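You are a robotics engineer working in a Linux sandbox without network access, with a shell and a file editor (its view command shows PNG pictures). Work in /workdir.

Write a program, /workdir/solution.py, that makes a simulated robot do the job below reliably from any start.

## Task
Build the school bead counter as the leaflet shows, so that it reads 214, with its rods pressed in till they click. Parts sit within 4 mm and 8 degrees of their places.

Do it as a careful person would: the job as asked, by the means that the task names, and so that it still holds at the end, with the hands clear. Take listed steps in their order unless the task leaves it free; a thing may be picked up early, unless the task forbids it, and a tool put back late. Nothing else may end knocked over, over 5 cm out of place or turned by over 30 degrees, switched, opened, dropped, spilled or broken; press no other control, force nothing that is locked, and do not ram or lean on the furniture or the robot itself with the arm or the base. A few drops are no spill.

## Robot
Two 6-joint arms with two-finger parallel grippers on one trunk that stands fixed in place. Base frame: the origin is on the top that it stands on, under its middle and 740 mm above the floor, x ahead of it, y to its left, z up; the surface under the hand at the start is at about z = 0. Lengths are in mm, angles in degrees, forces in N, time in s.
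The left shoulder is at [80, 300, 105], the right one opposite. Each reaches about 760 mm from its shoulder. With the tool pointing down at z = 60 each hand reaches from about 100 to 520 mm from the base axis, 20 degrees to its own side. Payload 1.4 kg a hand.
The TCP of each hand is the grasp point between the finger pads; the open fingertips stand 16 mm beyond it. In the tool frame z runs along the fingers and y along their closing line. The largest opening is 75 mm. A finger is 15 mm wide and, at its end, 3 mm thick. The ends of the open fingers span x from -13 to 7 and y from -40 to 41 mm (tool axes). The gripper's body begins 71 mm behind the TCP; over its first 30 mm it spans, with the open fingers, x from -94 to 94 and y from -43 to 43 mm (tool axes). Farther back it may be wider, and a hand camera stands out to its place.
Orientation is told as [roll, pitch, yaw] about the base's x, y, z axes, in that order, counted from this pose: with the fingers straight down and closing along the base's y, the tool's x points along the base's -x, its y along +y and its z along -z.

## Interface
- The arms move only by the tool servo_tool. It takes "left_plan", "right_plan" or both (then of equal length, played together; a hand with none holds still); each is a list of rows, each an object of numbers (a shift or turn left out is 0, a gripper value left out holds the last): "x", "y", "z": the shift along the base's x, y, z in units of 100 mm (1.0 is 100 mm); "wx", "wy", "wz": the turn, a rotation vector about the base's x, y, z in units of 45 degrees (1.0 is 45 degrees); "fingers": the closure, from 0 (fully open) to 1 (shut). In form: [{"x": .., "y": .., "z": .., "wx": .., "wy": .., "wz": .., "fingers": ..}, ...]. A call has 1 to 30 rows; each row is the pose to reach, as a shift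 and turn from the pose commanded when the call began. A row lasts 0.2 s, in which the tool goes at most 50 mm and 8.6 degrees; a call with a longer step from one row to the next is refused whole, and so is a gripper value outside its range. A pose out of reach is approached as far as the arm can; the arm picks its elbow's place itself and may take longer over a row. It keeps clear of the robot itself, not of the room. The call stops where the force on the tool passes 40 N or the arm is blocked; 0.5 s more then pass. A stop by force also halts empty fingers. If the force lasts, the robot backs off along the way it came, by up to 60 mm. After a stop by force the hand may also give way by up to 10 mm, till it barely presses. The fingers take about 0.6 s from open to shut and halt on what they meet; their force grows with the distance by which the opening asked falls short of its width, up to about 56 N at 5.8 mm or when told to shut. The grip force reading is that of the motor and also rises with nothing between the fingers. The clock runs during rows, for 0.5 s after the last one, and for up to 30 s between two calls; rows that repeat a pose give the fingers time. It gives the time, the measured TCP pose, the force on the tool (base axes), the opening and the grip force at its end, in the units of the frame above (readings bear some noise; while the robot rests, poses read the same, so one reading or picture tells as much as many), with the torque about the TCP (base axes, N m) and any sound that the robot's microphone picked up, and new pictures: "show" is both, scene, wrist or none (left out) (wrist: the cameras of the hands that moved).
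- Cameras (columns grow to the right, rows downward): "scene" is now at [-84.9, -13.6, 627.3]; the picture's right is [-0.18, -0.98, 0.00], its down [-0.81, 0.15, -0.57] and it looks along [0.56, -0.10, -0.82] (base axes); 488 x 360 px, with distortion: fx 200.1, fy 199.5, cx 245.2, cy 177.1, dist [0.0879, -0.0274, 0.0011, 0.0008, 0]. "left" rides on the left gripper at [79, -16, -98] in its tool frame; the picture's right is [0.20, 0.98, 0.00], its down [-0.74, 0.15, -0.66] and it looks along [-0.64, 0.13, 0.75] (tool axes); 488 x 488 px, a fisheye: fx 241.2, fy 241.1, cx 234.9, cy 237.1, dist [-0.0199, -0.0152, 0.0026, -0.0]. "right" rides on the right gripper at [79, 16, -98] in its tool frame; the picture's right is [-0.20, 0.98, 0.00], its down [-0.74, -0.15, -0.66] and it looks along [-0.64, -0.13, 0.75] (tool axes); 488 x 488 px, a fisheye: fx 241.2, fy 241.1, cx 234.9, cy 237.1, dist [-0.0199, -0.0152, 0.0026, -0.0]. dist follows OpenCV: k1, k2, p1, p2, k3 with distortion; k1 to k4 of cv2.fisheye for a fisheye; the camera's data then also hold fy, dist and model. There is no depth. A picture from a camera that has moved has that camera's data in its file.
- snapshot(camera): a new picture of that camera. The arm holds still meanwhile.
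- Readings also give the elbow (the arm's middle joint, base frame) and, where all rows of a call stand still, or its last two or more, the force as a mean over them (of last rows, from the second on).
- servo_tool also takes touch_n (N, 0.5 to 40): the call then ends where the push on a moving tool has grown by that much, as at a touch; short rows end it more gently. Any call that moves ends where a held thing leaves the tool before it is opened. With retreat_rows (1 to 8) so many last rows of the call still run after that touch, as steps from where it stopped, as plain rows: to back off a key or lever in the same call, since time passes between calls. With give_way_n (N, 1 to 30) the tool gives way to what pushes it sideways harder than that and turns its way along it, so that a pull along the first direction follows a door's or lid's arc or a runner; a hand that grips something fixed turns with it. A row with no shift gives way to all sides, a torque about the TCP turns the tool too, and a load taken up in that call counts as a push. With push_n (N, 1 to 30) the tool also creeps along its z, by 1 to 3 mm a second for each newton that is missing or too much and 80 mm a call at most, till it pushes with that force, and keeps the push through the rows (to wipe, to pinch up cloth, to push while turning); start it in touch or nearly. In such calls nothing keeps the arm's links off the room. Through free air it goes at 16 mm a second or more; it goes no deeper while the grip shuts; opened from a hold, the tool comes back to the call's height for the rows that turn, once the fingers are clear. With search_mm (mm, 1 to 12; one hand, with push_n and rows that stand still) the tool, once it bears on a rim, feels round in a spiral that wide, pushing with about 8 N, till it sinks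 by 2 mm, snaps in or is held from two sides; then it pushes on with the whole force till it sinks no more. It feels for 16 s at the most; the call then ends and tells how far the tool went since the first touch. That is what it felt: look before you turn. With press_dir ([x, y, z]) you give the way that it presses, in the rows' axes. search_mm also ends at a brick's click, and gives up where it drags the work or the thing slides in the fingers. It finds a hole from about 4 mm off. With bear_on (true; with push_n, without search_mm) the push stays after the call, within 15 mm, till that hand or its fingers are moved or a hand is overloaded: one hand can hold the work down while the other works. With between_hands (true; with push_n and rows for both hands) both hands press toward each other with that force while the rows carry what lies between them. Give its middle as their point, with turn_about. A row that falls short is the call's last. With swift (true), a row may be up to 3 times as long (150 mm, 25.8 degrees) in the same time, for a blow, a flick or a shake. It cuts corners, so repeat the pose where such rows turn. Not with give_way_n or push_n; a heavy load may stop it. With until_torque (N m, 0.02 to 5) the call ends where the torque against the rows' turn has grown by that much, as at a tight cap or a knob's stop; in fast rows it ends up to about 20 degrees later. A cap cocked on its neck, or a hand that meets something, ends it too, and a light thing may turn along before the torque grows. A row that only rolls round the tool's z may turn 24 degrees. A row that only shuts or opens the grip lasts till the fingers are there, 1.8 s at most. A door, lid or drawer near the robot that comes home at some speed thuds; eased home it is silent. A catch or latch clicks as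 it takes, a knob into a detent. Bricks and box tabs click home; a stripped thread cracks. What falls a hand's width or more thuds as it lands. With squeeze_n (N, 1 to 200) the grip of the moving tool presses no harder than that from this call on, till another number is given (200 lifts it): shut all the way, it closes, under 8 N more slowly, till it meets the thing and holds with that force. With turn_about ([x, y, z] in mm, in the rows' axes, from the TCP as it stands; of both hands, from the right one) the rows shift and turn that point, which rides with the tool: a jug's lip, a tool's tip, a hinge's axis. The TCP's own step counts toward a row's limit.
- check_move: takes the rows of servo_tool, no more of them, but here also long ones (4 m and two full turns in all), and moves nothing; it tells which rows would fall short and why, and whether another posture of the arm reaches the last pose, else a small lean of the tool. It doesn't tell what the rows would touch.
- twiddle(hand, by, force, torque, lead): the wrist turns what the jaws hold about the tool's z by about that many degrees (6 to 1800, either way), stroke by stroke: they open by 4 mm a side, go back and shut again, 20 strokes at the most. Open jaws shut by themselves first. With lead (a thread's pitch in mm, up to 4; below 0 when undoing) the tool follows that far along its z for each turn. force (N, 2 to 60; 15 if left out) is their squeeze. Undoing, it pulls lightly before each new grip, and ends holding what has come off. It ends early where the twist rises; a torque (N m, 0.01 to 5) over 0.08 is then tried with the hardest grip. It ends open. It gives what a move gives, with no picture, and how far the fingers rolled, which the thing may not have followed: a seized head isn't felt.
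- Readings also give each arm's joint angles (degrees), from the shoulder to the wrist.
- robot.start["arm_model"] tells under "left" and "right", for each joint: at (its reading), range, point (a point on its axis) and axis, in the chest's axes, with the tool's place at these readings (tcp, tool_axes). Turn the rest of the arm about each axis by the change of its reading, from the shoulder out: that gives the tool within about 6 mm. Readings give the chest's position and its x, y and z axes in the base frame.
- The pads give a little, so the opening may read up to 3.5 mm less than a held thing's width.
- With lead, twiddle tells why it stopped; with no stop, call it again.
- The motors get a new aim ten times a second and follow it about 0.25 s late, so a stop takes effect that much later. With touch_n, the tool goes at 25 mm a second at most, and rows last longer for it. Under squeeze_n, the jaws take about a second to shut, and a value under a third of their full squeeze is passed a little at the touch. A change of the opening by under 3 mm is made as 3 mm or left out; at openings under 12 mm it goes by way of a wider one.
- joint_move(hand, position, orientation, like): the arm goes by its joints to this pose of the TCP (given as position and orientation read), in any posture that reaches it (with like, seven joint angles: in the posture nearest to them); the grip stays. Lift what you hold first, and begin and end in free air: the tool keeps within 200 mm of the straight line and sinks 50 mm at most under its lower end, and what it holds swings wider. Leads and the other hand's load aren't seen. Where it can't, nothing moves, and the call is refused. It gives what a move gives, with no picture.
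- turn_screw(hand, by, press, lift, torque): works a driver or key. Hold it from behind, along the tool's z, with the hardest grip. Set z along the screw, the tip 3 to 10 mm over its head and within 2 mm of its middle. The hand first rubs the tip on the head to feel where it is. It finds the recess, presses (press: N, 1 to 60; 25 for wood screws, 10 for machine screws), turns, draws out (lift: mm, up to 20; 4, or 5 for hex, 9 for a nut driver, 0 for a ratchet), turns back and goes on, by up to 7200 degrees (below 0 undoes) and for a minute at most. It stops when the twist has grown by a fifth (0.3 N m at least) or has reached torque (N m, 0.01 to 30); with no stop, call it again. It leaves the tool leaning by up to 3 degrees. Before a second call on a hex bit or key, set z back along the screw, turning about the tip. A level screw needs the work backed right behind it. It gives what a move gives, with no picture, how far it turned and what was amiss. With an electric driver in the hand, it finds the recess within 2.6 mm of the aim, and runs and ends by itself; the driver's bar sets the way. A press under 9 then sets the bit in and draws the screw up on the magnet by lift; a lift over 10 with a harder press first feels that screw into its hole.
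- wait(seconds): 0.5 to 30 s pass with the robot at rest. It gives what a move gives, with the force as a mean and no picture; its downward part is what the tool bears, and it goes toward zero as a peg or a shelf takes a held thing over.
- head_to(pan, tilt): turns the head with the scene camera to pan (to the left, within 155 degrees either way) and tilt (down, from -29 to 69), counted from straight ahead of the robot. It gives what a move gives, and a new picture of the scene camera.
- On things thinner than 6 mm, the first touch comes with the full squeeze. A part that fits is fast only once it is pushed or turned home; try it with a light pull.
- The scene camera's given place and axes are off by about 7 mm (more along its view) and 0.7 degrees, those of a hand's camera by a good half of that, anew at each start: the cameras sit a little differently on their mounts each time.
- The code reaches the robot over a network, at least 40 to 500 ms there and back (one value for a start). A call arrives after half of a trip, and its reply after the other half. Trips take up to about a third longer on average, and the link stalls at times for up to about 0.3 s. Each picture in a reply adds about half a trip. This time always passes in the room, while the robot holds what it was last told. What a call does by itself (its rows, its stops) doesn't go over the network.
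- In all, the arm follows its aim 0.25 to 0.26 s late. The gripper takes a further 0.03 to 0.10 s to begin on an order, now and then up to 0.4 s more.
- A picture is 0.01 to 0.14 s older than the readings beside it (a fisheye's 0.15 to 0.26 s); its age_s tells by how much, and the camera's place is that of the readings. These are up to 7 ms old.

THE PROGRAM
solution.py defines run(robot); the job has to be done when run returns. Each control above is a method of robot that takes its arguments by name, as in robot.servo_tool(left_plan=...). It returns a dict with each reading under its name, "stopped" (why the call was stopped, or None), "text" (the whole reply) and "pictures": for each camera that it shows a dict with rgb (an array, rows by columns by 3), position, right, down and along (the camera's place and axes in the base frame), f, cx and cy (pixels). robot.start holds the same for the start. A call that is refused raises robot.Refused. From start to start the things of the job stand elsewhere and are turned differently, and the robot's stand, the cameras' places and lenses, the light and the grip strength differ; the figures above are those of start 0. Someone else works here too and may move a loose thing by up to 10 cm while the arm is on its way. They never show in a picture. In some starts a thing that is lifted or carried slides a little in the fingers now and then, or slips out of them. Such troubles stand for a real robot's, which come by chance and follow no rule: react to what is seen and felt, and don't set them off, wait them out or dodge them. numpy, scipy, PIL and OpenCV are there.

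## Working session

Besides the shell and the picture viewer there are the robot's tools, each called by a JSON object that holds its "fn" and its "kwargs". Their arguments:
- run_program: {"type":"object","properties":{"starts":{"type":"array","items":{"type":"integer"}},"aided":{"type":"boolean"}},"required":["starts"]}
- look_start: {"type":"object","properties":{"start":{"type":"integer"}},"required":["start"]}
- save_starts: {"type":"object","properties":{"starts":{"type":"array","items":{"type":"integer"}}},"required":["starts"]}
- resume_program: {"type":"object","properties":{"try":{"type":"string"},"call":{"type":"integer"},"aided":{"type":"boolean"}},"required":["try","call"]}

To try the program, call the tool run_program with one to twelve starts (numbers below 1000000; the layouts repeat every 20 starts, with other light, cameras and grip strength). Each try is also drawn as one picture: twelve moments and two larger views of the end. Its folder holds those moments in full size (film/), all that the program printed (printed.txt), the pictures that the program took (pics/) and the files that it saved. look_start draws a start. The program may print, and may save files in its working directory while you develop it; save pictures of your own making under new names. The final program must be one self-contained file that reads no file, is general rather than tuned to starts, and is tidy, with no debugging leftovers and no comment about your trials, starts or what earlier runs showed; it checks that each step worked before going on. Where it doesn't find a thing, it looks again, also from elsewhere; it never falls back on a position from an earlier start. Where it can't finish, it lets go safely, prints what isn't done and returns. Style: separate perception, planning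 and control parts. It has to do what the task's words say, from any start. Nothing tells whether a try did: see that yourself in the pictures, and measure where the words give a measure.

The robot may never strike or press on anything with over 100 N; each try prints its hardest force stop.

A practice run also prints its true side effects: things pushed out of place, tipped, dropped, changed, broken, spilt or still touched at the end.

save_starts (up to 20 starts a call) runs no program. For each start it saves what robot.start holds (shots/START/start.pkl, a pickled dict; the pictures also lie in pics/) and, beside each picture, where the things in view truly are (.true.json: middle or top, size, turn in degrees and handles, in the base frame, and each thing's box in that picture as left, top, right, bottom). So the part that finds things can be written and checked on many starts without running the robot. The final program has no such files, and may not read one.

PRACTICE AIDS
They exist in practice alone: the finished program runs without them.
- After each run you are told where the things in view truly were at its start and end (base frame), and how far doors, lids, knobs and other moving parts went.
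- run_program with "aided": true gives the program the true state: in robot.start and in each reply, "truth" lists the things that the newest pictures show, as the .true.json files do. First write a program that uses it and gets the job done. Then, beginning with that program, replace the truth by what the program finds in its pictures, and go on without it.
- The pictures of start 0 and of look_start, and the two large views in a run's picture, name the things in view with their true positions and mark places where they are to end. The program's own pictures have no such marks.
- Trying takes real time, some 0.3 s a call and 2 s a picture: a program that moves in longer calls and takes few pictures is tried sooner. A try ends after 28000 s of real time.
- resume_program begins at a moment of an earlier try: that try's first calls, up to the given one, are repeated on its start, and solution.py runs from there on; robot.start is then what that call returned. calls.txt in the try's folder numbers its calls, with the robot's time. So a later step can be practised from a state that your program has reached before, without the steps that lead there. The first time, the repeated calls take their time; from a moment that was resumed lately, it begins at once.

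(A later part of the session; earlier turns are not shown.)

```bash
cd /workdir; cat src/50_control.py src/60_task.py
```

```text
# ======================================================================================
# Control
# ======================================================================================

class Setback(Exception):
    """A step didn't work, and may be tried again."""


def reading_of(reply, side):
    roll, pitch, yaw = reply[side + "_orientation"]
    return frame(reply[side + "_position"], rotation(EZ * yaw) @ rotation(EY * pitch) @ rotation(EX * roll) @ TOOL_DOWN)


def rows_between(start, poses):
    """The rows of a plan that leads from start through the poses."""
    rows, last = [], np.zeros(3)
    for pose in poses:
        turn = turn_of(pose[:3, :3] @ start[:3, :3].T)
        last = min(turn, turn - 360 * unit(turn), key=lambda option: np.linalg.norm(option - last))
        change = np.r_[(pose[:3, 3] - start[:3, 3]) / 100, last / 45]
        rows.append(dict(zip(("x", "y", "z", "wx", "wy", "wz"), change.tolist())))
    return rows


class Hand:
    """Moves one arm to true poses, and keeps its model in step with the readings.

    aim is the reading that was last asked for. In free air it is set to the present reading before
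    each move, which takes out sag; in touch it is kept, so that the strain of the soft arm is known.
    """
    MOUNT_SIGMA = [3.3, 2.5, 3.3, 0.4, 0.4, 0.4]
    STIFFNESS = np.array([1.5, 1.5, 1.45, 0.4, 0.4, 0.4])
    MOST_ROWS = 22
    MOST_LAG = 24.0
    MOST_STRAIN = 16.0

    def __init__(self, robot, belief, side):
        start = robot.start
        self.robot, self.side = robot, side
        self.aim = reading_of(start, side)
        self.arm = Arm(belief, side, np.add(start["chest position"], start["arm_model"][side]["point"][0]), self.aim)
        self.arm.opening = start[side + "_grip_width"]
        self.mount = inverse(self.aim) @ picture_pose(start["pictures"][side])
        self.camera = Camera(belief, self.mount, self.MOUNT_SIGMA, self.arm)
        self.fingers = Fingers(belief, self.arm)
        fit_parts(View(start["pictures"][side], self.camera, self.fingers), [self.fingers])
        self.sounds, self.leaning = "", False

    def view(self):
        picture = self.robot.snapshot(camera=self.side)["pictures"][self.side]
        self.arm.moved_to(picture_pose(picture) @ inverse(self.mount))
        return View(picture, self.camera, self.fingers)

    def clears_robot(self, readings):
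        """Whether the arm could go through these readings without meeting the robot itself."""
        reply = self.robot.check_move(**{self.side + "_plan": rows_between(self.arm.reading, readings)})
        return "would meet" not in reply["text"]

    def _play(self, readings, stride=38.0, opening=None):
        """Asks for these readings in turn, in rows no longer than stride."""
        steps = []
        for a, b in zip([self.aim] + readings, readings):
            distance, angle = gap_between(a, b)
            count = int(max(1, np.ceil(distance / stride), np.ceil(angle / 7.5)))
            steps += [between(a, b, (i + 1) / count) for i in range(count)]
        grip = {} if opening is None else {"fingers": 1 - opening / WIDEST}
        for first in range(0, len(steps), self.MOST_ROWS):
            batch = steps[first:first + self.MOST_ROWS]
            reply = self.robot.servo_tool(**{self.side + "_plan": [{**row, **grip} for row in rows_between(self.aim, batch)]})
            self.arm.moved_to(reading_of(reply, self.side))
            self.arm.opening = reply[self.side + "_grip_width"]
            self.sounds += reply.get("heard") or ""
            self.leaning = "leant on" in reply["text"]
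            self.aim = self.arm.reading if reply["stopped"] or "out of reach" in reply["text"] else batch[-1]
            if reply["stopped"]:
                raise Setback(f"the {self.side} arm was stopped: {reply['stopped']}")

    def follow(self, poses, stride=38.0, opening=None):
        """Goes through free air."""
        self.aim = self.arm.reading
        self._play([self.arm.reading_for(pose) for pose in poses], stride, opening)
        if gap_between(poses[-1], self.arm.pose())[0] > self.MOST_LAG:
            raise Setback(f"the {self.side} arm is held up")

    def settle(self, pose, tolerance, point=(0, 0, 0)):
        """Goes through free air till a point of the tool's frame is within tolerance of its place, or nearly."""
        strain = np.zeros(3)
        for tries_left in range(7, -1, -1):
            now = self.arm.pose()
            miss, angle = apply(pose, point) - apply(now, point), gap_between(now, pose)[1]
            excess = np.linalg.norm(miss * [1, 1, 0.6]) - tolerance
            if (excess < 0 and angle < 1.0) or (excess < 2.5 and not tries_left):
                self.aim = self.arm.reading
                return
            self.follow([pose if angle > 0.6 else shifted(now, miss)], 12.0)
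            strain += self.aim[:3, 3] - self.arm.reading[:3, 3]
            if self.leaning or np.linalg.norm(strain) > self.MOST_STRAIN:
                break
        self.aim = shifted(self.arm.reading, strain)
        raise Setback(f"the {self.side} hand doesn't get to its place")

    def push(self, pose, stride, force=0.0):
        """Goes on in touch; with force, asks each joint for as much more as it yields when pressing down so hard."""
        joints = self.arm.joints_for(pose)
        tool, points, axes = self.arm.kinematics.chain(joints)
        torques = np.sum(axes * np.cross(tool[:3, 3] - points, -force * EZ), 1) / 1000
        self._play([self.arm.kinematics.chain(joints + torques / self.STIFFNESS)[0]] * 2, stride)

    def relax(self):
        """Takes back the strain of a push."""
        self._play([self.arm.reading] * 2, 10.0)

    def set_fingers(self, opening):
        self._play([self.aim], opening=opening)

    def spans(self, part):
        """Whether the fingers stand as far apart as the part is wide."""
        return -4.0 < self.arm.opening - 2 * part.half[1] < 0.3


class Worker:
    """The skills of the two hands: looking, travelling, picking up and mating."""
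    HEAD_SIGMA = [8.0, 8.0, 8.0, 0.9, 0.9, 0.9]
    NUDGES = [(0, 0), (0, 0), (2, 0), (-2, 0), (0, 2), (0, -2), (4, 0), (-4, 0)]
    LEEWAYS = (10.0, 3.0)
    MOST_CHECKS = 100

    def __init__(self, robot):
        self.robot, belief = robot, Belief()
        self.hands = [Hand(robot, belief, side) for side in ("right", "left")]
        self.head = Camera(belief, picture_pose(robot.start["pictures"]["scene"]), self.HEAD_SIGMA)
        self.scene = Scene(belief)
        self.planner = Planner(self.scene, [hand.arm for hand in self.hands])
        self.busy, self.goal, self.mated = self.hands[0], None, None

    # ---- Travelling

    def engage(self, arm):
        """Returns the hand of this arm, once the other one has made way."""
        if arm is not self.busy.arm:
            self.park(self.busy)
            self.busy = next(hand for hand in self.hands if hand.arm is arm)
        return self.busy

    def rise(self, hand):
        column = self.planner.column(hand.arm, hand.arm.pose())
        if column[-1][2, 3] > column[0][2, 3] + 6:
            hand.follow(column[1:])

    def travel(self, hand, pose, short=0.0, opening=None):
        """Goes up, across at cruising height, and down to short above a pose."""
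        self.engage(hand.arm)
        self.rise(hand)
        self.goal, column = pose, self.planner.column(hand.arm, pose)
        legs = self.planner.cruise(hand.arm, hand.arm.pose(), column[-1])
        if legs is None:
            raise Setback(f"the {hand.side} arm has no clear way")
        hand.follow([step for leg in legs for step in leg + leg[-1:]], 45.0, opening)
        descent = [step for step in column[-2::-1] if step[2, 3] >= pose[2, 3] + short]
        if descent:
            hand.follow(descent)

    def park(self, hand):
        self.busy = hand
        if gap_between(hand.arm.pose(), self.planner.home(hand.arm))[0] > 30:
            self.travel(hand, self.planner.home(hand.arm))

    def first_in_reach(self, options, leeways=LEEWAYS):
        """The best of these grips or stances that keeps clear of the robot itself by one of the leeways, or None."""
        options = sorted(options, key=lambda option: -option.score)[:self.MOST_CHECKS]
        for leeway, option in itertools.product(leeways, options):
            hand = self.engage(option.arm)
            if hand.clears_robot(self.planner.trial_route(option.arm, option.pose(-option.depth), leeway)):
                return option
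        return None

    def recover(self):
        """After a setback, frees the working hand, draws it up round the robot's body, and finds what has fallen.

        A part that is in its seat is let go rather than pulled at.
        """
        hand = self.busy
        if self.goal is not None:
            self.planner.failed_at.append((hand.arm, self.goal))
        self.goal = None
        if self.mated:
            self.let_go(hand, self.mated)
        hand.relax()
        self._has_lost_load(hand)
        for column in self.planner.ways_up(hand.arm):
            if hand.clears_robot([hand.arm.reading_for(pose) for pose in column]):
                hand.follow(column)
                break
        for part in self.scene.parts:
            if part.fell:
                self.need(part)

    def heard(self, sound):
        return any(sound in hand.sounds for hand in self.hands)

    # ---- Looking

    def head_view(self):
        return View(self.robot.snapshot(camera="scene")["pictures"]["scene"], self.head)

    def _has_lost_load(self, hand):
        part = hand.arm.load
        if part is None or hand.spans(part):
            return False
        self.scene.dropped(part)
        return True

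    def check_load(self, hand):
        part = hand.arm.load
        if self._has_lost_load(hand):
            raise Setback(f"the {part.name} has slipped out of the fingers")

    def look(self, hand, *wanted, around=None):
        """Takes a picture with a hand's camera; returns whether it confirms all the wanted parts."""
        self.check_load(hand)
        confirmed = self.scene.observe(hand.view(), wanted, around)
        return all(part in confirmed for part in wanted)

    def go_to_lookout(self, hands, target, facing=None):
        """Brings the one of these hands that has the best view over a target; returns it, or None."""
        options = [(score + 3 * (hand is self.busy), hand, pose)
                   for hand in hands for score, pose in self.planner.lookouts(hand.arm, target, facing)]
        if not options:
            return None
        _, hand, pose = max(options, key=lambda option: option[0])
        self.travel(hand, pose)
        self.planner.looked_from.append((hand.arm, pose))
        return hand

    def inspect(self, part, target, facing=None):
        """Looks for a part around a target, from a lookout that hasn't been used yet if possible."""
        hand = self.go_to_lookout(self.hands, target, facing)
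        return hand is not None and self.look(hand, part, around=target)

    def locate(self, part):
        """Searches for a lost part: with the head's camera, at its last place, and then all over the table."""
        self.scene.overview(self.head_view())
        near = part.position() if part.known else self.busy.arm.pose()[:3, 3]
        return any(self.inspect(part, target) for target in [near, near - 90 * EX] * part.known + self.planner.search_points(near))

    def need(self, part):
        """Finds a part if it is lost; a long one that has fallen is also looked at broadside, to learn how it lies."""
        if part.lost and self.locate(part) and part.fell and part.spine.any() and part.parent is None:
            side = unit(np.cross(part.pose()[:3, :3] @ part.spine, EZ))
            self.inspect(part, part.position(), -np.sign(side[0]) * side)
        if part.lost:
            raise Setback(f"the {part.name} isn't to be found")

    def confirm(self, part):
        """Whether a part shows where it has just been left, from here or else from other sides."""
        return self.look(self.busy, part) or any(self.inspect(part, part.position()) for _ in range(3))

    def calibrate(self, hand, target):
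        """Lets a hand's camera learn from the base and the beads how its arm truly stands."""
        for _ in range(3):
            view = self.go_to_lookout([hand], target) and hand.view()
            if view and self.scene.calibrate(view):
                self.scene.observe(view)
                return
        raise Setback(f"the {hand.side} camera doesn't recognise the parts")

    def _still_holds(self, hand, anchor, option, planned):
        """Looks at the part that a grip or stance refers to; returns whether that is still about as planned."""
        self.look(hand, anchor)
        if anchor.lost:
            raise Setback(f"the {anchor.name} isn't where it was")
        distance, angle = gap_between(planned, option.pose())
        return distance < 15 and angle < 5

    # ---- Picking up and putting down

    def _choose_grip(self, parts, seat):
        """A grip on one of the parts that brings it to the seat, or else a grip or drag that takes it to a better place."""
        if all(part.root().lost for part in parts):
            self.need(parts[0].root())
        parts = sorted((part for part in parts if not part.root().lost),
                       key=lambda part: (part.lost, np.linalg.norm(part.position() - seat.pose()[:3, 3])))
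        offers = (lambda part: self.planner.grips(part, [seat]),
                  lambda part: self.planner.grips(part, self.planner.relay_places(part, seat)),
                  self.planner.drags)
        for leeway, offer, part in itertools.product(self.LEEWAYS, offers, parts):
            grip = self.first_in_reach(offer(part), [leeway])
            if grip:
                return grip
        raise Setback(f"there is no way to grip the {parts[0].name}")

    def _reach_for(self, grip):
        """Brings the fingers to a part in steps, looking before each; returns the hand."""
        hand, part, planned = self.engage(grip.arm), grip.part, grip.pose()
        self.travel(hand, planned, 60.0 if isinstance(part, Rod) else 45.0, grip.opening)
        for gap, tolerance in ((18.0, 2.0), (0.0, 1.0)):
            if not self._still_holds(hand, part.root(), grip, planned):
                raise Setback(f"the {part.name} lies otherwise than planned")
            hand.settle(grip.pose(gap), tolerance)
        return hand

    def pick(self, grip):
        hand, part = self._reach_for(grip), grip.part
        hand.set_fingers(0.0)
        if not hand.spans(part):
            hand.set_fingers(grip.opening)
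            self.scene.dropped(part)
            raise Setback(f"the fingers have missed the {part.name}")
        self.scene.grasped(hand.arm, part)

    def drag(self, drag):
        hand, bead, start = self._reach_for(drag), drag.part, drag.pose(-drag.PRESS)
        for share in np.linspace(0, 1, int(np.linalg.norm(drag.way) / 20) + 2):
            hand.push(shifted(start, share * drag.way), 5.0, 2.0)
        hand.relax()
        self.scene.set_down(bead, bead.position() + drag.way)
        self.rise(hand)
        self.confirm(bead)

    def let_go(self, hand, seat):
        """Opens the fingers on a part that is at its seat, and draws the hand up."""
        hand.relax()
        hand.set_fingers(hand.arm.load.OPENINGS[-1])
        self.scene.released(hand.arm, seat)
        self.mated = None
        if seat.retreat:
            hand.follow([hand.arm.pose() @ frame(-seat.retreat * EZ)], 10.0)
        self.rise(hand)

    def put_down(self, hand, places):
        """Leaves the held part at the first of these resting places that it can be brought to."""
        part = hand.arm.load
        stance = next(filter(None, (self.first_in_reach(self.planner.stances(hand.arm, place)) for place in places)), None)
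        if stance is None:
            raise Setback(f"there is no way to put the {part.name} down")
        self.travel(hand, stance.pose(), 35.0)
        if stance.depth:
            self.mate(hand, stance)
        else:
            self.look(hand)
            hand.settle(stance.pose(3.0), 1.5)
        hand.push(stance.pose(-stance.depth - 2.0), 3.0)
        self.let_go(hand, stance.seat)
        if not part.lost:
            self.look(hand, part)

    def take(self, parts, seat):
        """Gets one of the parts into a hand; returns that hand."""
        for _ in range(4):
            for hand in self.hands:
                if hand.arm.load in parts:
                    return hand
            grip = self._choose_grip(parts, seat)
            (self.drag if isinstance(grip, Drag) else self.pick)(grip)
        raise Setback(f"the {parts[0].name} can't be got at")

    def bring(self, parts, seat):
        """Brings one of the parts high over the seat, with a change of grip on the way if need be; returns the stance."""
        for _ in range(5):
            hand = self.take(parts, seat)
            stance = self.first_in_reach(self.planner.stances(hand.arm, seat))
            if stance is None:
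                self.put_down(hand, self.planner.relay_places(hand.arm.load, seat))
                continue
            planned = stance.pose()
            self.travel(hand, planned, CRUISE)
            if self._still_holds(hand, self.scene.base, stance, planned):
                return stance
        raise Setback(f"there is no way to bring the {parts[0].name} to its place")

    # ---- Mating

    def _line_up(self, hand, stance, planned):
        """Comes down in steps till a picture shows the part just over its seat."""
        for gap in (18.0, 5.0, 5.0, 5.0):
            hand.settle(stance.pose(gap), 2.0 if gap > 5 else 1.5, stance.end())
            if not self._still_holds(hand, stance.seat.body.root(), stance, planned):
                raise Setback(f"the {stance.part.name} or its seat has shifted")
            if gap_between(hand.arm.pose(), stance.pose(5.0))[0] < 3.5:
                break

    def mate(self, hand, stance):
        """Starts the held part into its seat, and feels that it goes in."""
        part, seat, planned = stance.part, stance.seat, stance.pose()
        for nudge in self.NUDGES:
            self._line_up(hand, stance, planned)
            nudge = rotation(EZ * bearing(-stance.pose()[:3, 0])) @ [*nudge, 0.0]
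            hand.settle(shifted(stance.pose(3.0), nudge), 0.6, stance.end())
            hand.push(shifted(stance.pose(-part.PROBE), nudge), 4.0)
            self.check_load(hand)
            if -seat.gap(part) > part.ENTERED:
                self.scene.entered(part, seat)
                self.mated = seat
                return
            self.scene.missed(part, seat)
            hand.push(shifted(stance.pose(8.0), nudge), 6.0)
        raise Setback(f"the {part.name} doesn't go in")

    def regrip(self, part, seat):
        """Grips a part that stands loose in its seat; returns the stance that the hand then has."""
        hand = self.take([part], seat)
        self.mated = seat
        return Stance(hand.arm, seat, flat_frame(np.zeros(3), part.heading() - bearing(seat.pose()[:3, 0])), 0.0)

    def press(self, hand, stance):
        """Pushes the held rod home, harder each time till it clicks; easing off in between lets it straighten."""
        for force in (17.0, 25.0, 33.0):
            with contextlib.suppress(Setback):
                hand.push(stance.pose(-stance.depth), 6.0, force)
            if not self.heard("snap"):
                hand.relax()
            if self.heard("snap"):
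                return


class Assembly:
    """The steps of the leaflet."""
    ATTEMPTS = 8

    def __init__(self, robot):
        self.robot, self.worker = robot, Worker(robot)
        self.scene, self.base = self.worker.scene, self.worker.scene.base

    def survey(self):
        """Finds the base and the beads, and calibrates both arms on them."""
        worker, scene = self.worker, self.scene
        right, left = worker.hands
        scene.first_overview(View(self.robot.start["pictures"]["scene"], worker.head))
        if self.base.lost or sum(not bead.lost for bead in scene.beads) < 3:
            worker.park(left)
            worker.park(right)
            scene.first_overview(worker.head_view())
        beads = [bead.position() for bead in scene.beads if not bead.lost]
        if self.base.lost or not beads:
            raise Setback("the base and the beads aren't to be seen")
        worker.rise(right)
        worker.busy = left
        worker.calibrate(left, np.mean(beads, 0))
        worker.park(left)
        scene.note_hems(worker.head_view())
        worker.calibrate(right, self.base.position())
        scene.anchor(right.arm)

    def read_labels(self):
        """Looks at the base's long sides till it is clear which rod counts the hundreds."""
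        base = self.base
        for side in (1, -1, 1, -1):
            self.worker.need(base)
            if abs(base.sense) < 3:
                self.worker.inspect(base, apply(base.pose(), side * base.half[1] * EY), side * base.pose()[:3, 1])
        if abs(base.sense) < 2:
            raise Setback("the labels on the base can't be read")

    def _start_rod(self, seat):
        """Has a hand hold a rod that is started in the seat; returns its stance."""
        worker, scene, base = self.worker, self.scene, self.base
        if base.rods[seat.hole]:
            return worker.regrip(base.rods[seat.hole], seat)
        worker.need(scene.rod_tray)
        if not (scene.holder.known or worker.inspect(scene.holder, scene.rod_tray.position())):
            raise Setback("the rods aren't to be seen")
        stance = worker.bring([rod for rod in scene.rods if rod not in base.rods], seat)
        worker.mate(worker.busy, stance)
        return stance

    def fit_rod(self, hole):
        worker, base = self.worker, self.base
        worker.need(base)
        if not worker.heard("snap"):
            stance = self._start_rod(Seat(base, frame(base.mouth(hole) + Rod.half[2] * EZ), base.HOLE_DEPTH, hole))
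            worker.press(worker.busy, stance)
            worker.let_go(worker.busy, stance.seat)
            if not worker.heard("snap"):
                self.scene.dropped(stance.part)
                raise Setback("the rod hasn't clicked")
        worker.look(worker.busy, base)

    def _check_seated(self, part, hole):
        """Makes sure that a part shows in the counter, or else that it lies nowhere else."""
        if not self.worker.confirm(part):
            self.scene.dropped(part)
            if not self.worker.locate(part):
                self.base.attach(part, hole)
            if part.parent is not self.base:
                raise Setback(f"the {part.name} has fallen off")

    def thread_bead(self, column, level):
        worker, base = self.worker, self.base
        worker.need(base)
        hole = base.hole_of(column)
        if len(base.stacks[hole]) == level:
            seat = Seat(base.rods[hole], frame((Rod.half[2] + Bead.half[2]) * EZ), 40.0, hole)
            stance = worker.bring(self.scene.loose_beads(COLUMNS[column][0]), seat)
            worker.mate(worker.busy, stance)
            worker.busy.push(stance.pose(-worker.planner.free_depth(stance, 70.0)), 10.0)
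            worker.let_go(worker.busy, seat)
        self._check_seated(base.stacks[hole][-1], hole)

    def _rail_sits(self):
        """Whether both ends of the rail are down on the rods; in doubt it is looked at from other sides."""
        rail, base = self.scene.rail, self.base
        for _ in range(3 * (rail.parent is base)):
            if apply(rail.local_pose(), [base.PITCH * EX, -base.PITCH * EX])[:, 2].max() < base.place_for(rail)[2] + 3.5:
                return True
            self.worker.inspect(rail, rail.position())
        return False

    def fit_rail(self):
        worker, rail, seat = self.worker, self.scene.rail, RailSeat(self.base)
        worker.need(self.base)
        if not self._rail_sits():
            stance = worker.bring([rail], seat)
            worker.mate(worker.busy, stance)
            worker.busy.push(stance.pose(-seat.depth), 4.0, 6.0)
            worker.let_go(worker.busy, seat)
        self._check_seated(rail, seat.hole)
        if not self._rail_sits():
            raise Setback("the rail doesn't sit on all three rods")

    def steps(self):
        """Yields each step's name and action, in the leaflet's order; an action that is run again does what is left."""
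        yield "finding the parts", self.survey
        yield "reading the labels", self.read_labels
        for hole in sorted(range(3), key=lambda hole: -apply(self.base.pose(), self.base.mouth(hole))[1]):
            yield "pressing in a rod", functools.partial(self.fit_rod, hole)
        for column, (colour, count) in enumerate(COLUMNS):
            for level in range(count):
                yield f"threading a {colour} bead", functools.partial(self.thread_bead, column, level)
        yield "setting the rail on", self.fit_rail

    def attempt(self, name, action):
        """Tries a step till it works; returns whether it did."""
        for hand in self.worker.hands:
            hand.sounds = ""
        for count in range(self.ATTEMPTS):
            try:
                if count:
                    self.worker.recover()
                action()
                return True
            except (Setback, self.robot.Refused) as setback:
                print(f"{name}: {setback}")
        return False

    def clear_hands(self):
        """Puts down what is still held, and parks both hands."""
        worker = self.worker
        if worker.mated:
            worker.let_go(worker.busy, worker.mated)
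        worker.busy.relax()
        for hand in sorted(worker.hands, key=lambda hand: hand is not worker.busy):
            if hand.arm.load:
                worker.put_down(hand, worker.planner.resting_places(hand.arm.load))
            worker.park(hand)


def run(robot):
    assembly = Assembly(robot)
    for name, action in assembly.steps():
        if not assembly.attempt(name, action):
            print(f"Not done: {name}, and the steps after it.")
            break
    else:
        print("The bead counter is built and reads 214.")
    if not assembly.attempt("clearing the hands", assembly.clear_hands):
        print("Not done: clearing the hands.")
```

```bash
cd /workdir; cat dev/dbg.py; cat dev/y2.py; cat dev/ed.py; cat dev/drop.py
```

```text
# ---------------- development wrapper ----------------
import pickle,time,traceback,builtins
np.set_printoptions(precision=1,suppress=True,linewidth=220)
TR=[];LOG=[];STATE={'truth':None,'t':0,'fits':[],'n':0,'pic':0,'ims':[]}
def tr(*a): TR.append(f'[{len(LOG)-1} {STATE["t"]:.0f}s] '+' '.join(map(str,a)))
def print(*a): tr('PRINT',*a);builtins.print(f'[{len(LOG)-1}]',*a)
class Logged:
    def __init__(s,robot): s._r=robot;s.start=robot.start;s.Refused=robot.Refused;LOG.append(('start',{},robot.start))
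    def __getattr__(s,name):
        def call(**kw):
            rep=getattr(s._r,name)(**kw);small=dict(rep)
            if rep.get('pictures'): small['pictures']={k:{a:b for a,b in v.items() if a!='rgb'} for k,v in rep['pictures'].items()}
            LOG.append((name,kw,small));STATE['t']=rep.get('time_s',STATE['t'])
            if rep.get('pictures'): STATE['truth']=rep.get('truth');STATE['pic']=len(LOG)-1
            if rep.get('heard') or rep.get('stopped'): tr('HEARD',rep.get('heard'),'STOP',rep['stopped'])
            extra=[l for l in rep['text'].split('\n') if l and not l.startswith(('left_','right_','chest','head','time','left joints','right joints','heard'))]
            if extra and name not in('snapshot','check_move'): tr('TEXT',extra)
            return rep
        return call
def overlay(view,scene,gain=110):
    im=np.clip(view.image[...,::-1]*gain*[.75,1,1.16],0,255).astype(np.uint8);sc=2
    im=cv2.resize(im,None,fx=sc,fy=sc,interpolation=cv2.INTER_CUBIC)
    for p in scene.parts:
        if not p.known: continue
        o=Outline(view,p,*scene.screens(p))
        if len(o.local)==0: continue
        pl,me=o.edges(3.);good=((np.abs(pl)<1.2)&(me>.25)).any(1)
        for u,g in zip(o.start,good):
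            x,y=np.round((u+.5)*sc-.5).astype(int)
            if 0<=x<im.shape[1] and 0<=y<im.shape[0]: im[y:y+2,x:x+2]=(0,0,255) if p.lost else (255,255,0) if g else (255,0,255)
    cv2.putText(im,str(len(LOG)-1),(5,40),0,1.3,(0,255,255),3)
    return im
def short(p): return p.colour[0].upper() if isinstance(p,Bead) else {'base':'B','rod':'r','rail':'RL','bead tray':'bt','rod tray':'rt','rod holder':'H','part':'t'}.get(p.name,'f')
_fit_parts=fit_parts
def fit_parts(view,parts,*a):
    S=_fit_parts(view,parts,*a)
    if S: STATE['fits'].append('/'.join(f'{short(p)}{"*" if isinstance(p.parent,Arm) else ""}{"" if S[p]>=p.least_support else "!"}{min(99,100*S[p]):.0f}' for p in parts if p in S))
    return S
TN={'base':'bead counter base','rod':'wooden counter rod','rail':'blue top rail','bead tray':'white bead tray','rod tray':'white rod tray'}
def true_of(p):
    T=STATE['truth'] or [];T=T.get('things',T) if isinstance(T,dict) else T
    c=[np.array(t['centre'],float) for t in T if t['name']==TN.get(p.name,p.name)]
    return min(c,key=lambda c:np.linalg.norm(c-p.position())) if c else None
def true_full(p):
    T=STATE['truth'] or [];T=T.get('things',T) if isinstance(T,dict) else T
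    c=[t for t in T if t['name']==TN.get(p.name,p.name)]
    t=min(c,key=lambda t:np.linalg.norm(t['centre']-p.position()),default=None)
    return t and (t['centre'],t['tilt'],t['foot_top_z'])
def hook(cls,name,after,before=None):
    f=getattr(cls,name)
    def g(self,*a,**k):
        if before: before(self,*a,**k)
        r=f(self,*a,**k)
        if after: after(self,r,*a,**k)
        return r
    setattr(cls,name,g)
def seen(self,r,view,wanted=(),around=None):
    out='look '+' '.join(STATE['fits']);STATE['fits']=[]
    ps=list(wanted)+[p for p in self.parts if isinstance(p.parent,Arm)]
    for p in ps:
        t=true_of(p);out+=f' | {short(p)} {p.position()}'+('' if t is None else f' e{p.position()-t}')
        if isinstance(p.parent,(Arm,Base)): out+=f' {"held" if isinstance(p.parent,Arm) else "seat"} {self.belief.mean[p.block]}'
    for p in ps:
        if p.fell and p.parent is None: out+=f' tilt {np.degrees(np.arccos(p.pose()[2,2])):.0f} roll {p.roll} lost {p.lost} true {true_full(p)}'
    tr(out);cv2.imwrite(f'o{len(LOG)-1:03d}.jpg',overlay(view,self),[1,85])
hook(Scene,'observe',seen)
def over(self,r,view):
    tr('overview',[(short(p),p.position()[:2].round().tolist()) for p in self.parts if not p.lost and p.parent is None]);cv2.imwrite(f'o{len(LOG)-1:03d}.jpg',overlay(view,self),[1,85])
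hook(Scene,'overview',over);hook(Scene,'first_overview',over)
hook(Scene,'calibrate',lambda s,r,v:tr('calibrate',r))
def desc(arm,P):
    lean=np.degrees(np.arctan2(-P[2,0],-P[2,2]));h=bearing(np.cross(P[:3,1],EZ))
    return f'{arm.side[0]} {P[:3,3].round()} L{lean:.0f} d{wrap(h-bearing(P[:3,3]-arm.foot)):.0f} m{arm.margin(P):.0f}'
hook(Worker,'pick',None,lambda s,g:tr('PICK',g.part.name,desc(g.arm,g.pose()),'o',g.opening))
hook(Worker,'drag',None,lambda s,g:tr('DRAG',g.part.name,g.arm.side,g.pose()[:3,3],'z',g.pose()[:3,2]*100,'x',g.pose()[:3,0]*100,'way',g.way))
def chosen(s,r,options,lee=None):
    tr('chosen',type(r).__name__,r and desc(r.arm,r.pose()),r and round(r.score,1),lee,'rejected',STATE.pop('rej',0))
hook(Worker,'first_in_reach',chosen)
def cleared(s,r,readings): STATE['rej']=STATE.get('rej',0)+(not r)
hook(Hand,'clears_robot',cleared)
hook(Worker,'put_down',None,lambda s,h,pl:tr('PUT DOWN',[p.pose()[:3,3].round() for p in pl[:4]]))
hook(Worker,'go_to_lookout',lambda s,r,hs,t,f=None:tr('lookout',r and desc(r.arm,r.arm.pose()),'at',t))
hook(Scene,'grasped',lambda s,r,arm,p:tr('grasped',arm.opening,p.origin[:3,3],p.origin[:3,2]*57.3))
def rel(p,seat): return apply(inverse(seat.pose()),p.underside()+p.half[2]*EZ)
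hook(Scene,'missed',None,lambda s,p,seat:tr('MISSED',rel(p,seat)))
hook(Scene,'entered',None,lambda s,p,seat:tr('entered',rel(p,seat)))
hook(Assembly,'attempt',None,lambda s,name,a:tr('==',name))
def force(h): return np.array(next(r for n,k,r in LOG[::-1] if h.side+'_contact_force' in r)[h.side+'_contact_force'])
hook(Hand,'push',lambda h,r,pose,stride,F=0:tr('push',F,'rest',h.arm.pose()[:3,3]-pose[:3,3],'F',force(h),'w',h.arm.opening))
def settled(h,r,pose,tol,point=(0,0,0)):
    m=apply(pose,point)-apply(h.arm.pose(),point)
    if np.linalg.norm(m*[1,1,.6])>tol: tr('unsettled',m,round(gap_between(pose,h.arm.pose())[1],1),'F',force(h))
hook(Hand,'settle',settled)
def followed(h,r,poses,*a,**k):
    d,w=gap_between(poses[-1],h.arm.pose())
    if d>9 or w>3: tr('lag',round(d,1),round(w,1),h.arm.pose()[:3,3]-poses[-1][:3,3],'F',force(h))
hook(Hand,'follow',followed)
EV=[];DEPTH=[0]
def enc(sc,x):
    if isinstance(x,View): return ('view',x.fingers.parent.side if x.fingers else 'scene',STATE['pic'],x.fingers and x.fingers.parent.opening)
    if isinstance(x,Arm): return ('arm',x.side)
    if isinstance(x,Part): return ('part',sc.parts.index(x))
    if isinstance(x,Seat): return ('seat',type(x).__name__,-1 if x.body is sc.table else sc.parts.index(x.body),x.local,x.depth,x.hole)
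    if isinstance(x,tuple): return ('tuple',[enc(sc,y) for y in x])
    return ('raw',x)
def record(name):
    f=getattr(Scene,name)
    def g(self,*a,**k):
        if not DEPTH[0]: EV.append((name,len(LOG)-1,[enc(self,x) for x in a],k))
        DEPTH[0]+=1
        try: return f(self,*a,**k)
        finally: DEPTH[0]-=1
    setattr(Scene,name,g)
for _n in 'grasped missed entered released dropped set_down overview first_overview note_hems calibrate anchor observe'.split(): record(_n)
hook(Arm,'moved_to',lambda s,r,reading:EV.append(('moved',len(LOG)-1,s.side,reading)))
_run=run
def run(robot):
    t0=time.time()
    try: _run(Logged(robot))
    except Exception: print(traceback.format_exc())
    finally:
        builtins.print('calls',len(LOG),'pics',sum(n=='snapshot' for n,k,r in LOG),'cpu %.0f'%time.process_time())
        open('trace.txt','w').write('\n'.join(TR)+'\n');pickle.dump(LOG,open('log.pkl','wb'));pickle.dump(EV,open('events.pkl','wb'))
from rp import *
def tf(rp,p):
    T=rp.L[rp.vi[1]][2].get('truth') or [];T=T.get('things',T) if isinstance(T,dict) else T
    t=min([t for t in T if t['name']==TN.get(p.name,p.name)],key=lambda t:np.linalg.norm(t['centre']-p.position()),default=None)
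    return t
for run in sys.argv[1:]:
    rp=Replay(run);rp.want=1;ok=0
    for name,i,args,r in rp:
        p=getattr(rp,'last',None)
        if name=='observe' and p is not None and p.fell and p in (args[1] if len(args)>1 else ()):
            t=tf(rp,p);e=p.position()-t['centre'] if t else None
            o=[q for q in (rp.sc.rod_tray,rp.sc.bead_tray) if rp.err(q) is not None and not q.lost]
            if e is not None and o: e[:2]-=rp.err(min(o,key=lambda q:np.linalg.norm(q.position()-p.position())))[:2]
            tilt=np.degrees(np.arccos(p.pose()[2,2]))
            good=not p.lost and t and np.linalg.norm(e)<5 and t['tilt']%180<2 and tilt<1.5 and not p.roll
            ok+=bool(good)
            if not good: print(run[4:],i,short(p),'lost' if p.lost else '',type(p.parent).__name__[:4],'e',e,'tilt %.0f'%tilt,p.roll,t and t['tilt'],'|',' '.join(f for f in FITS if f.startswith(short(p)) and '/' not in f))
    print(run,'ok',ok)
def sub(f,a,b,n=1):
    s=open(f).read();assert s.count(a)==n,(f,a,s.count(a));open(f,'w').write(s.replace(a,b))
def cut(f,a,b,new):
    s=open(f).read();assert s.count(a)==1,(f,a,s.count(a));i=s.index(a);j=s.index(b,i);open(f,'w').write(s[:i]+new+s[j:])
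G,P,V,S,PL,C,T=['/workdir/src/%s.py'%n for n in('10_geometry','20_parts','30_vision','35_scene','40_planning','50_control','60_task')]

# ---------------- drop test ----------------
def _run(robot):
    A=Assembly(robot);A.survey();w,sc=A.worker,A.scene
    rng=np.random.default_rng(int(abs(robot.start['right_position'][0])*10))
    w.need(sc.rod_tray);w.inspect(sc.holder,sc.rod_tray.position())
    for part in [sc.rods[1],sc.beads[3],sc.beads[0],sc.rail,sc.rods[0],sc.rods[2]]:
        try:
            w.need(part.root())
            g=w.first_in_reach(w.planner.grips(part,w.planner.resting_places(part)[:2] if not isinstance(part,Rod) else [Seat(sc.base,frame(sc.base.mouth(1)+75*EZ),20,1)]))
            w.pick(g);hand=w.busy
            col=w.planner.column(hand.arm,hand.arm.pose())
            k=int(rng.integers(2,len(col)))
            # open while moving
            hand.aim=hand.arm.reading
            rs=[hand.arm.reading_for(p) for p in col[1:]+col[-1:]*2]
            rows=rows_between(hand.aim,rs)
            rep=robot.servo_tool(**{hand.side+'_plan':[{**r,'fingers':1.0 if i<k-1 else 1-(2*part.half[1]+8)/75} for i,r in enumerate(rows)]})
            hand.arm.moved_to(reading_of(rep,hand.side));hand.aim=hand.arm.reading;hand.arm.opening=rep[hand.side+'_grip_width']
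            at=part.position();sc.set_down(part,at,lost=True)
            if isinstance(part,Rod): part.known=False
            hand.set_fingers(0)
            tr('DROPPED',part.name,k,len(col),at)
            w.head_view()
            for _ in range(2):
                h=w.go_to_lookout(w.hands,at*[1,1,0]);sc.observe(h.view())
            T=STATE['truth'];T=T.get('things',T) if isinstance(T,dict) else T
            t=min([t for t in T if t['name']==TN.get(part.name,part.name) and (not isinstance(part,Rod) or t['tilt']>20 or 1)],key=lambda t:np.linalg.norm(np.array(t['centre'])-at*[1,1,0]),default=None)
            print(part.name,k,at[:2],t and (t['centre'],t['yaw'],t['tilt'],t['foot_top_z']))
        except Exception as e:
            print(part.name,'fail',repr(e)[:80]);w.recover()
```

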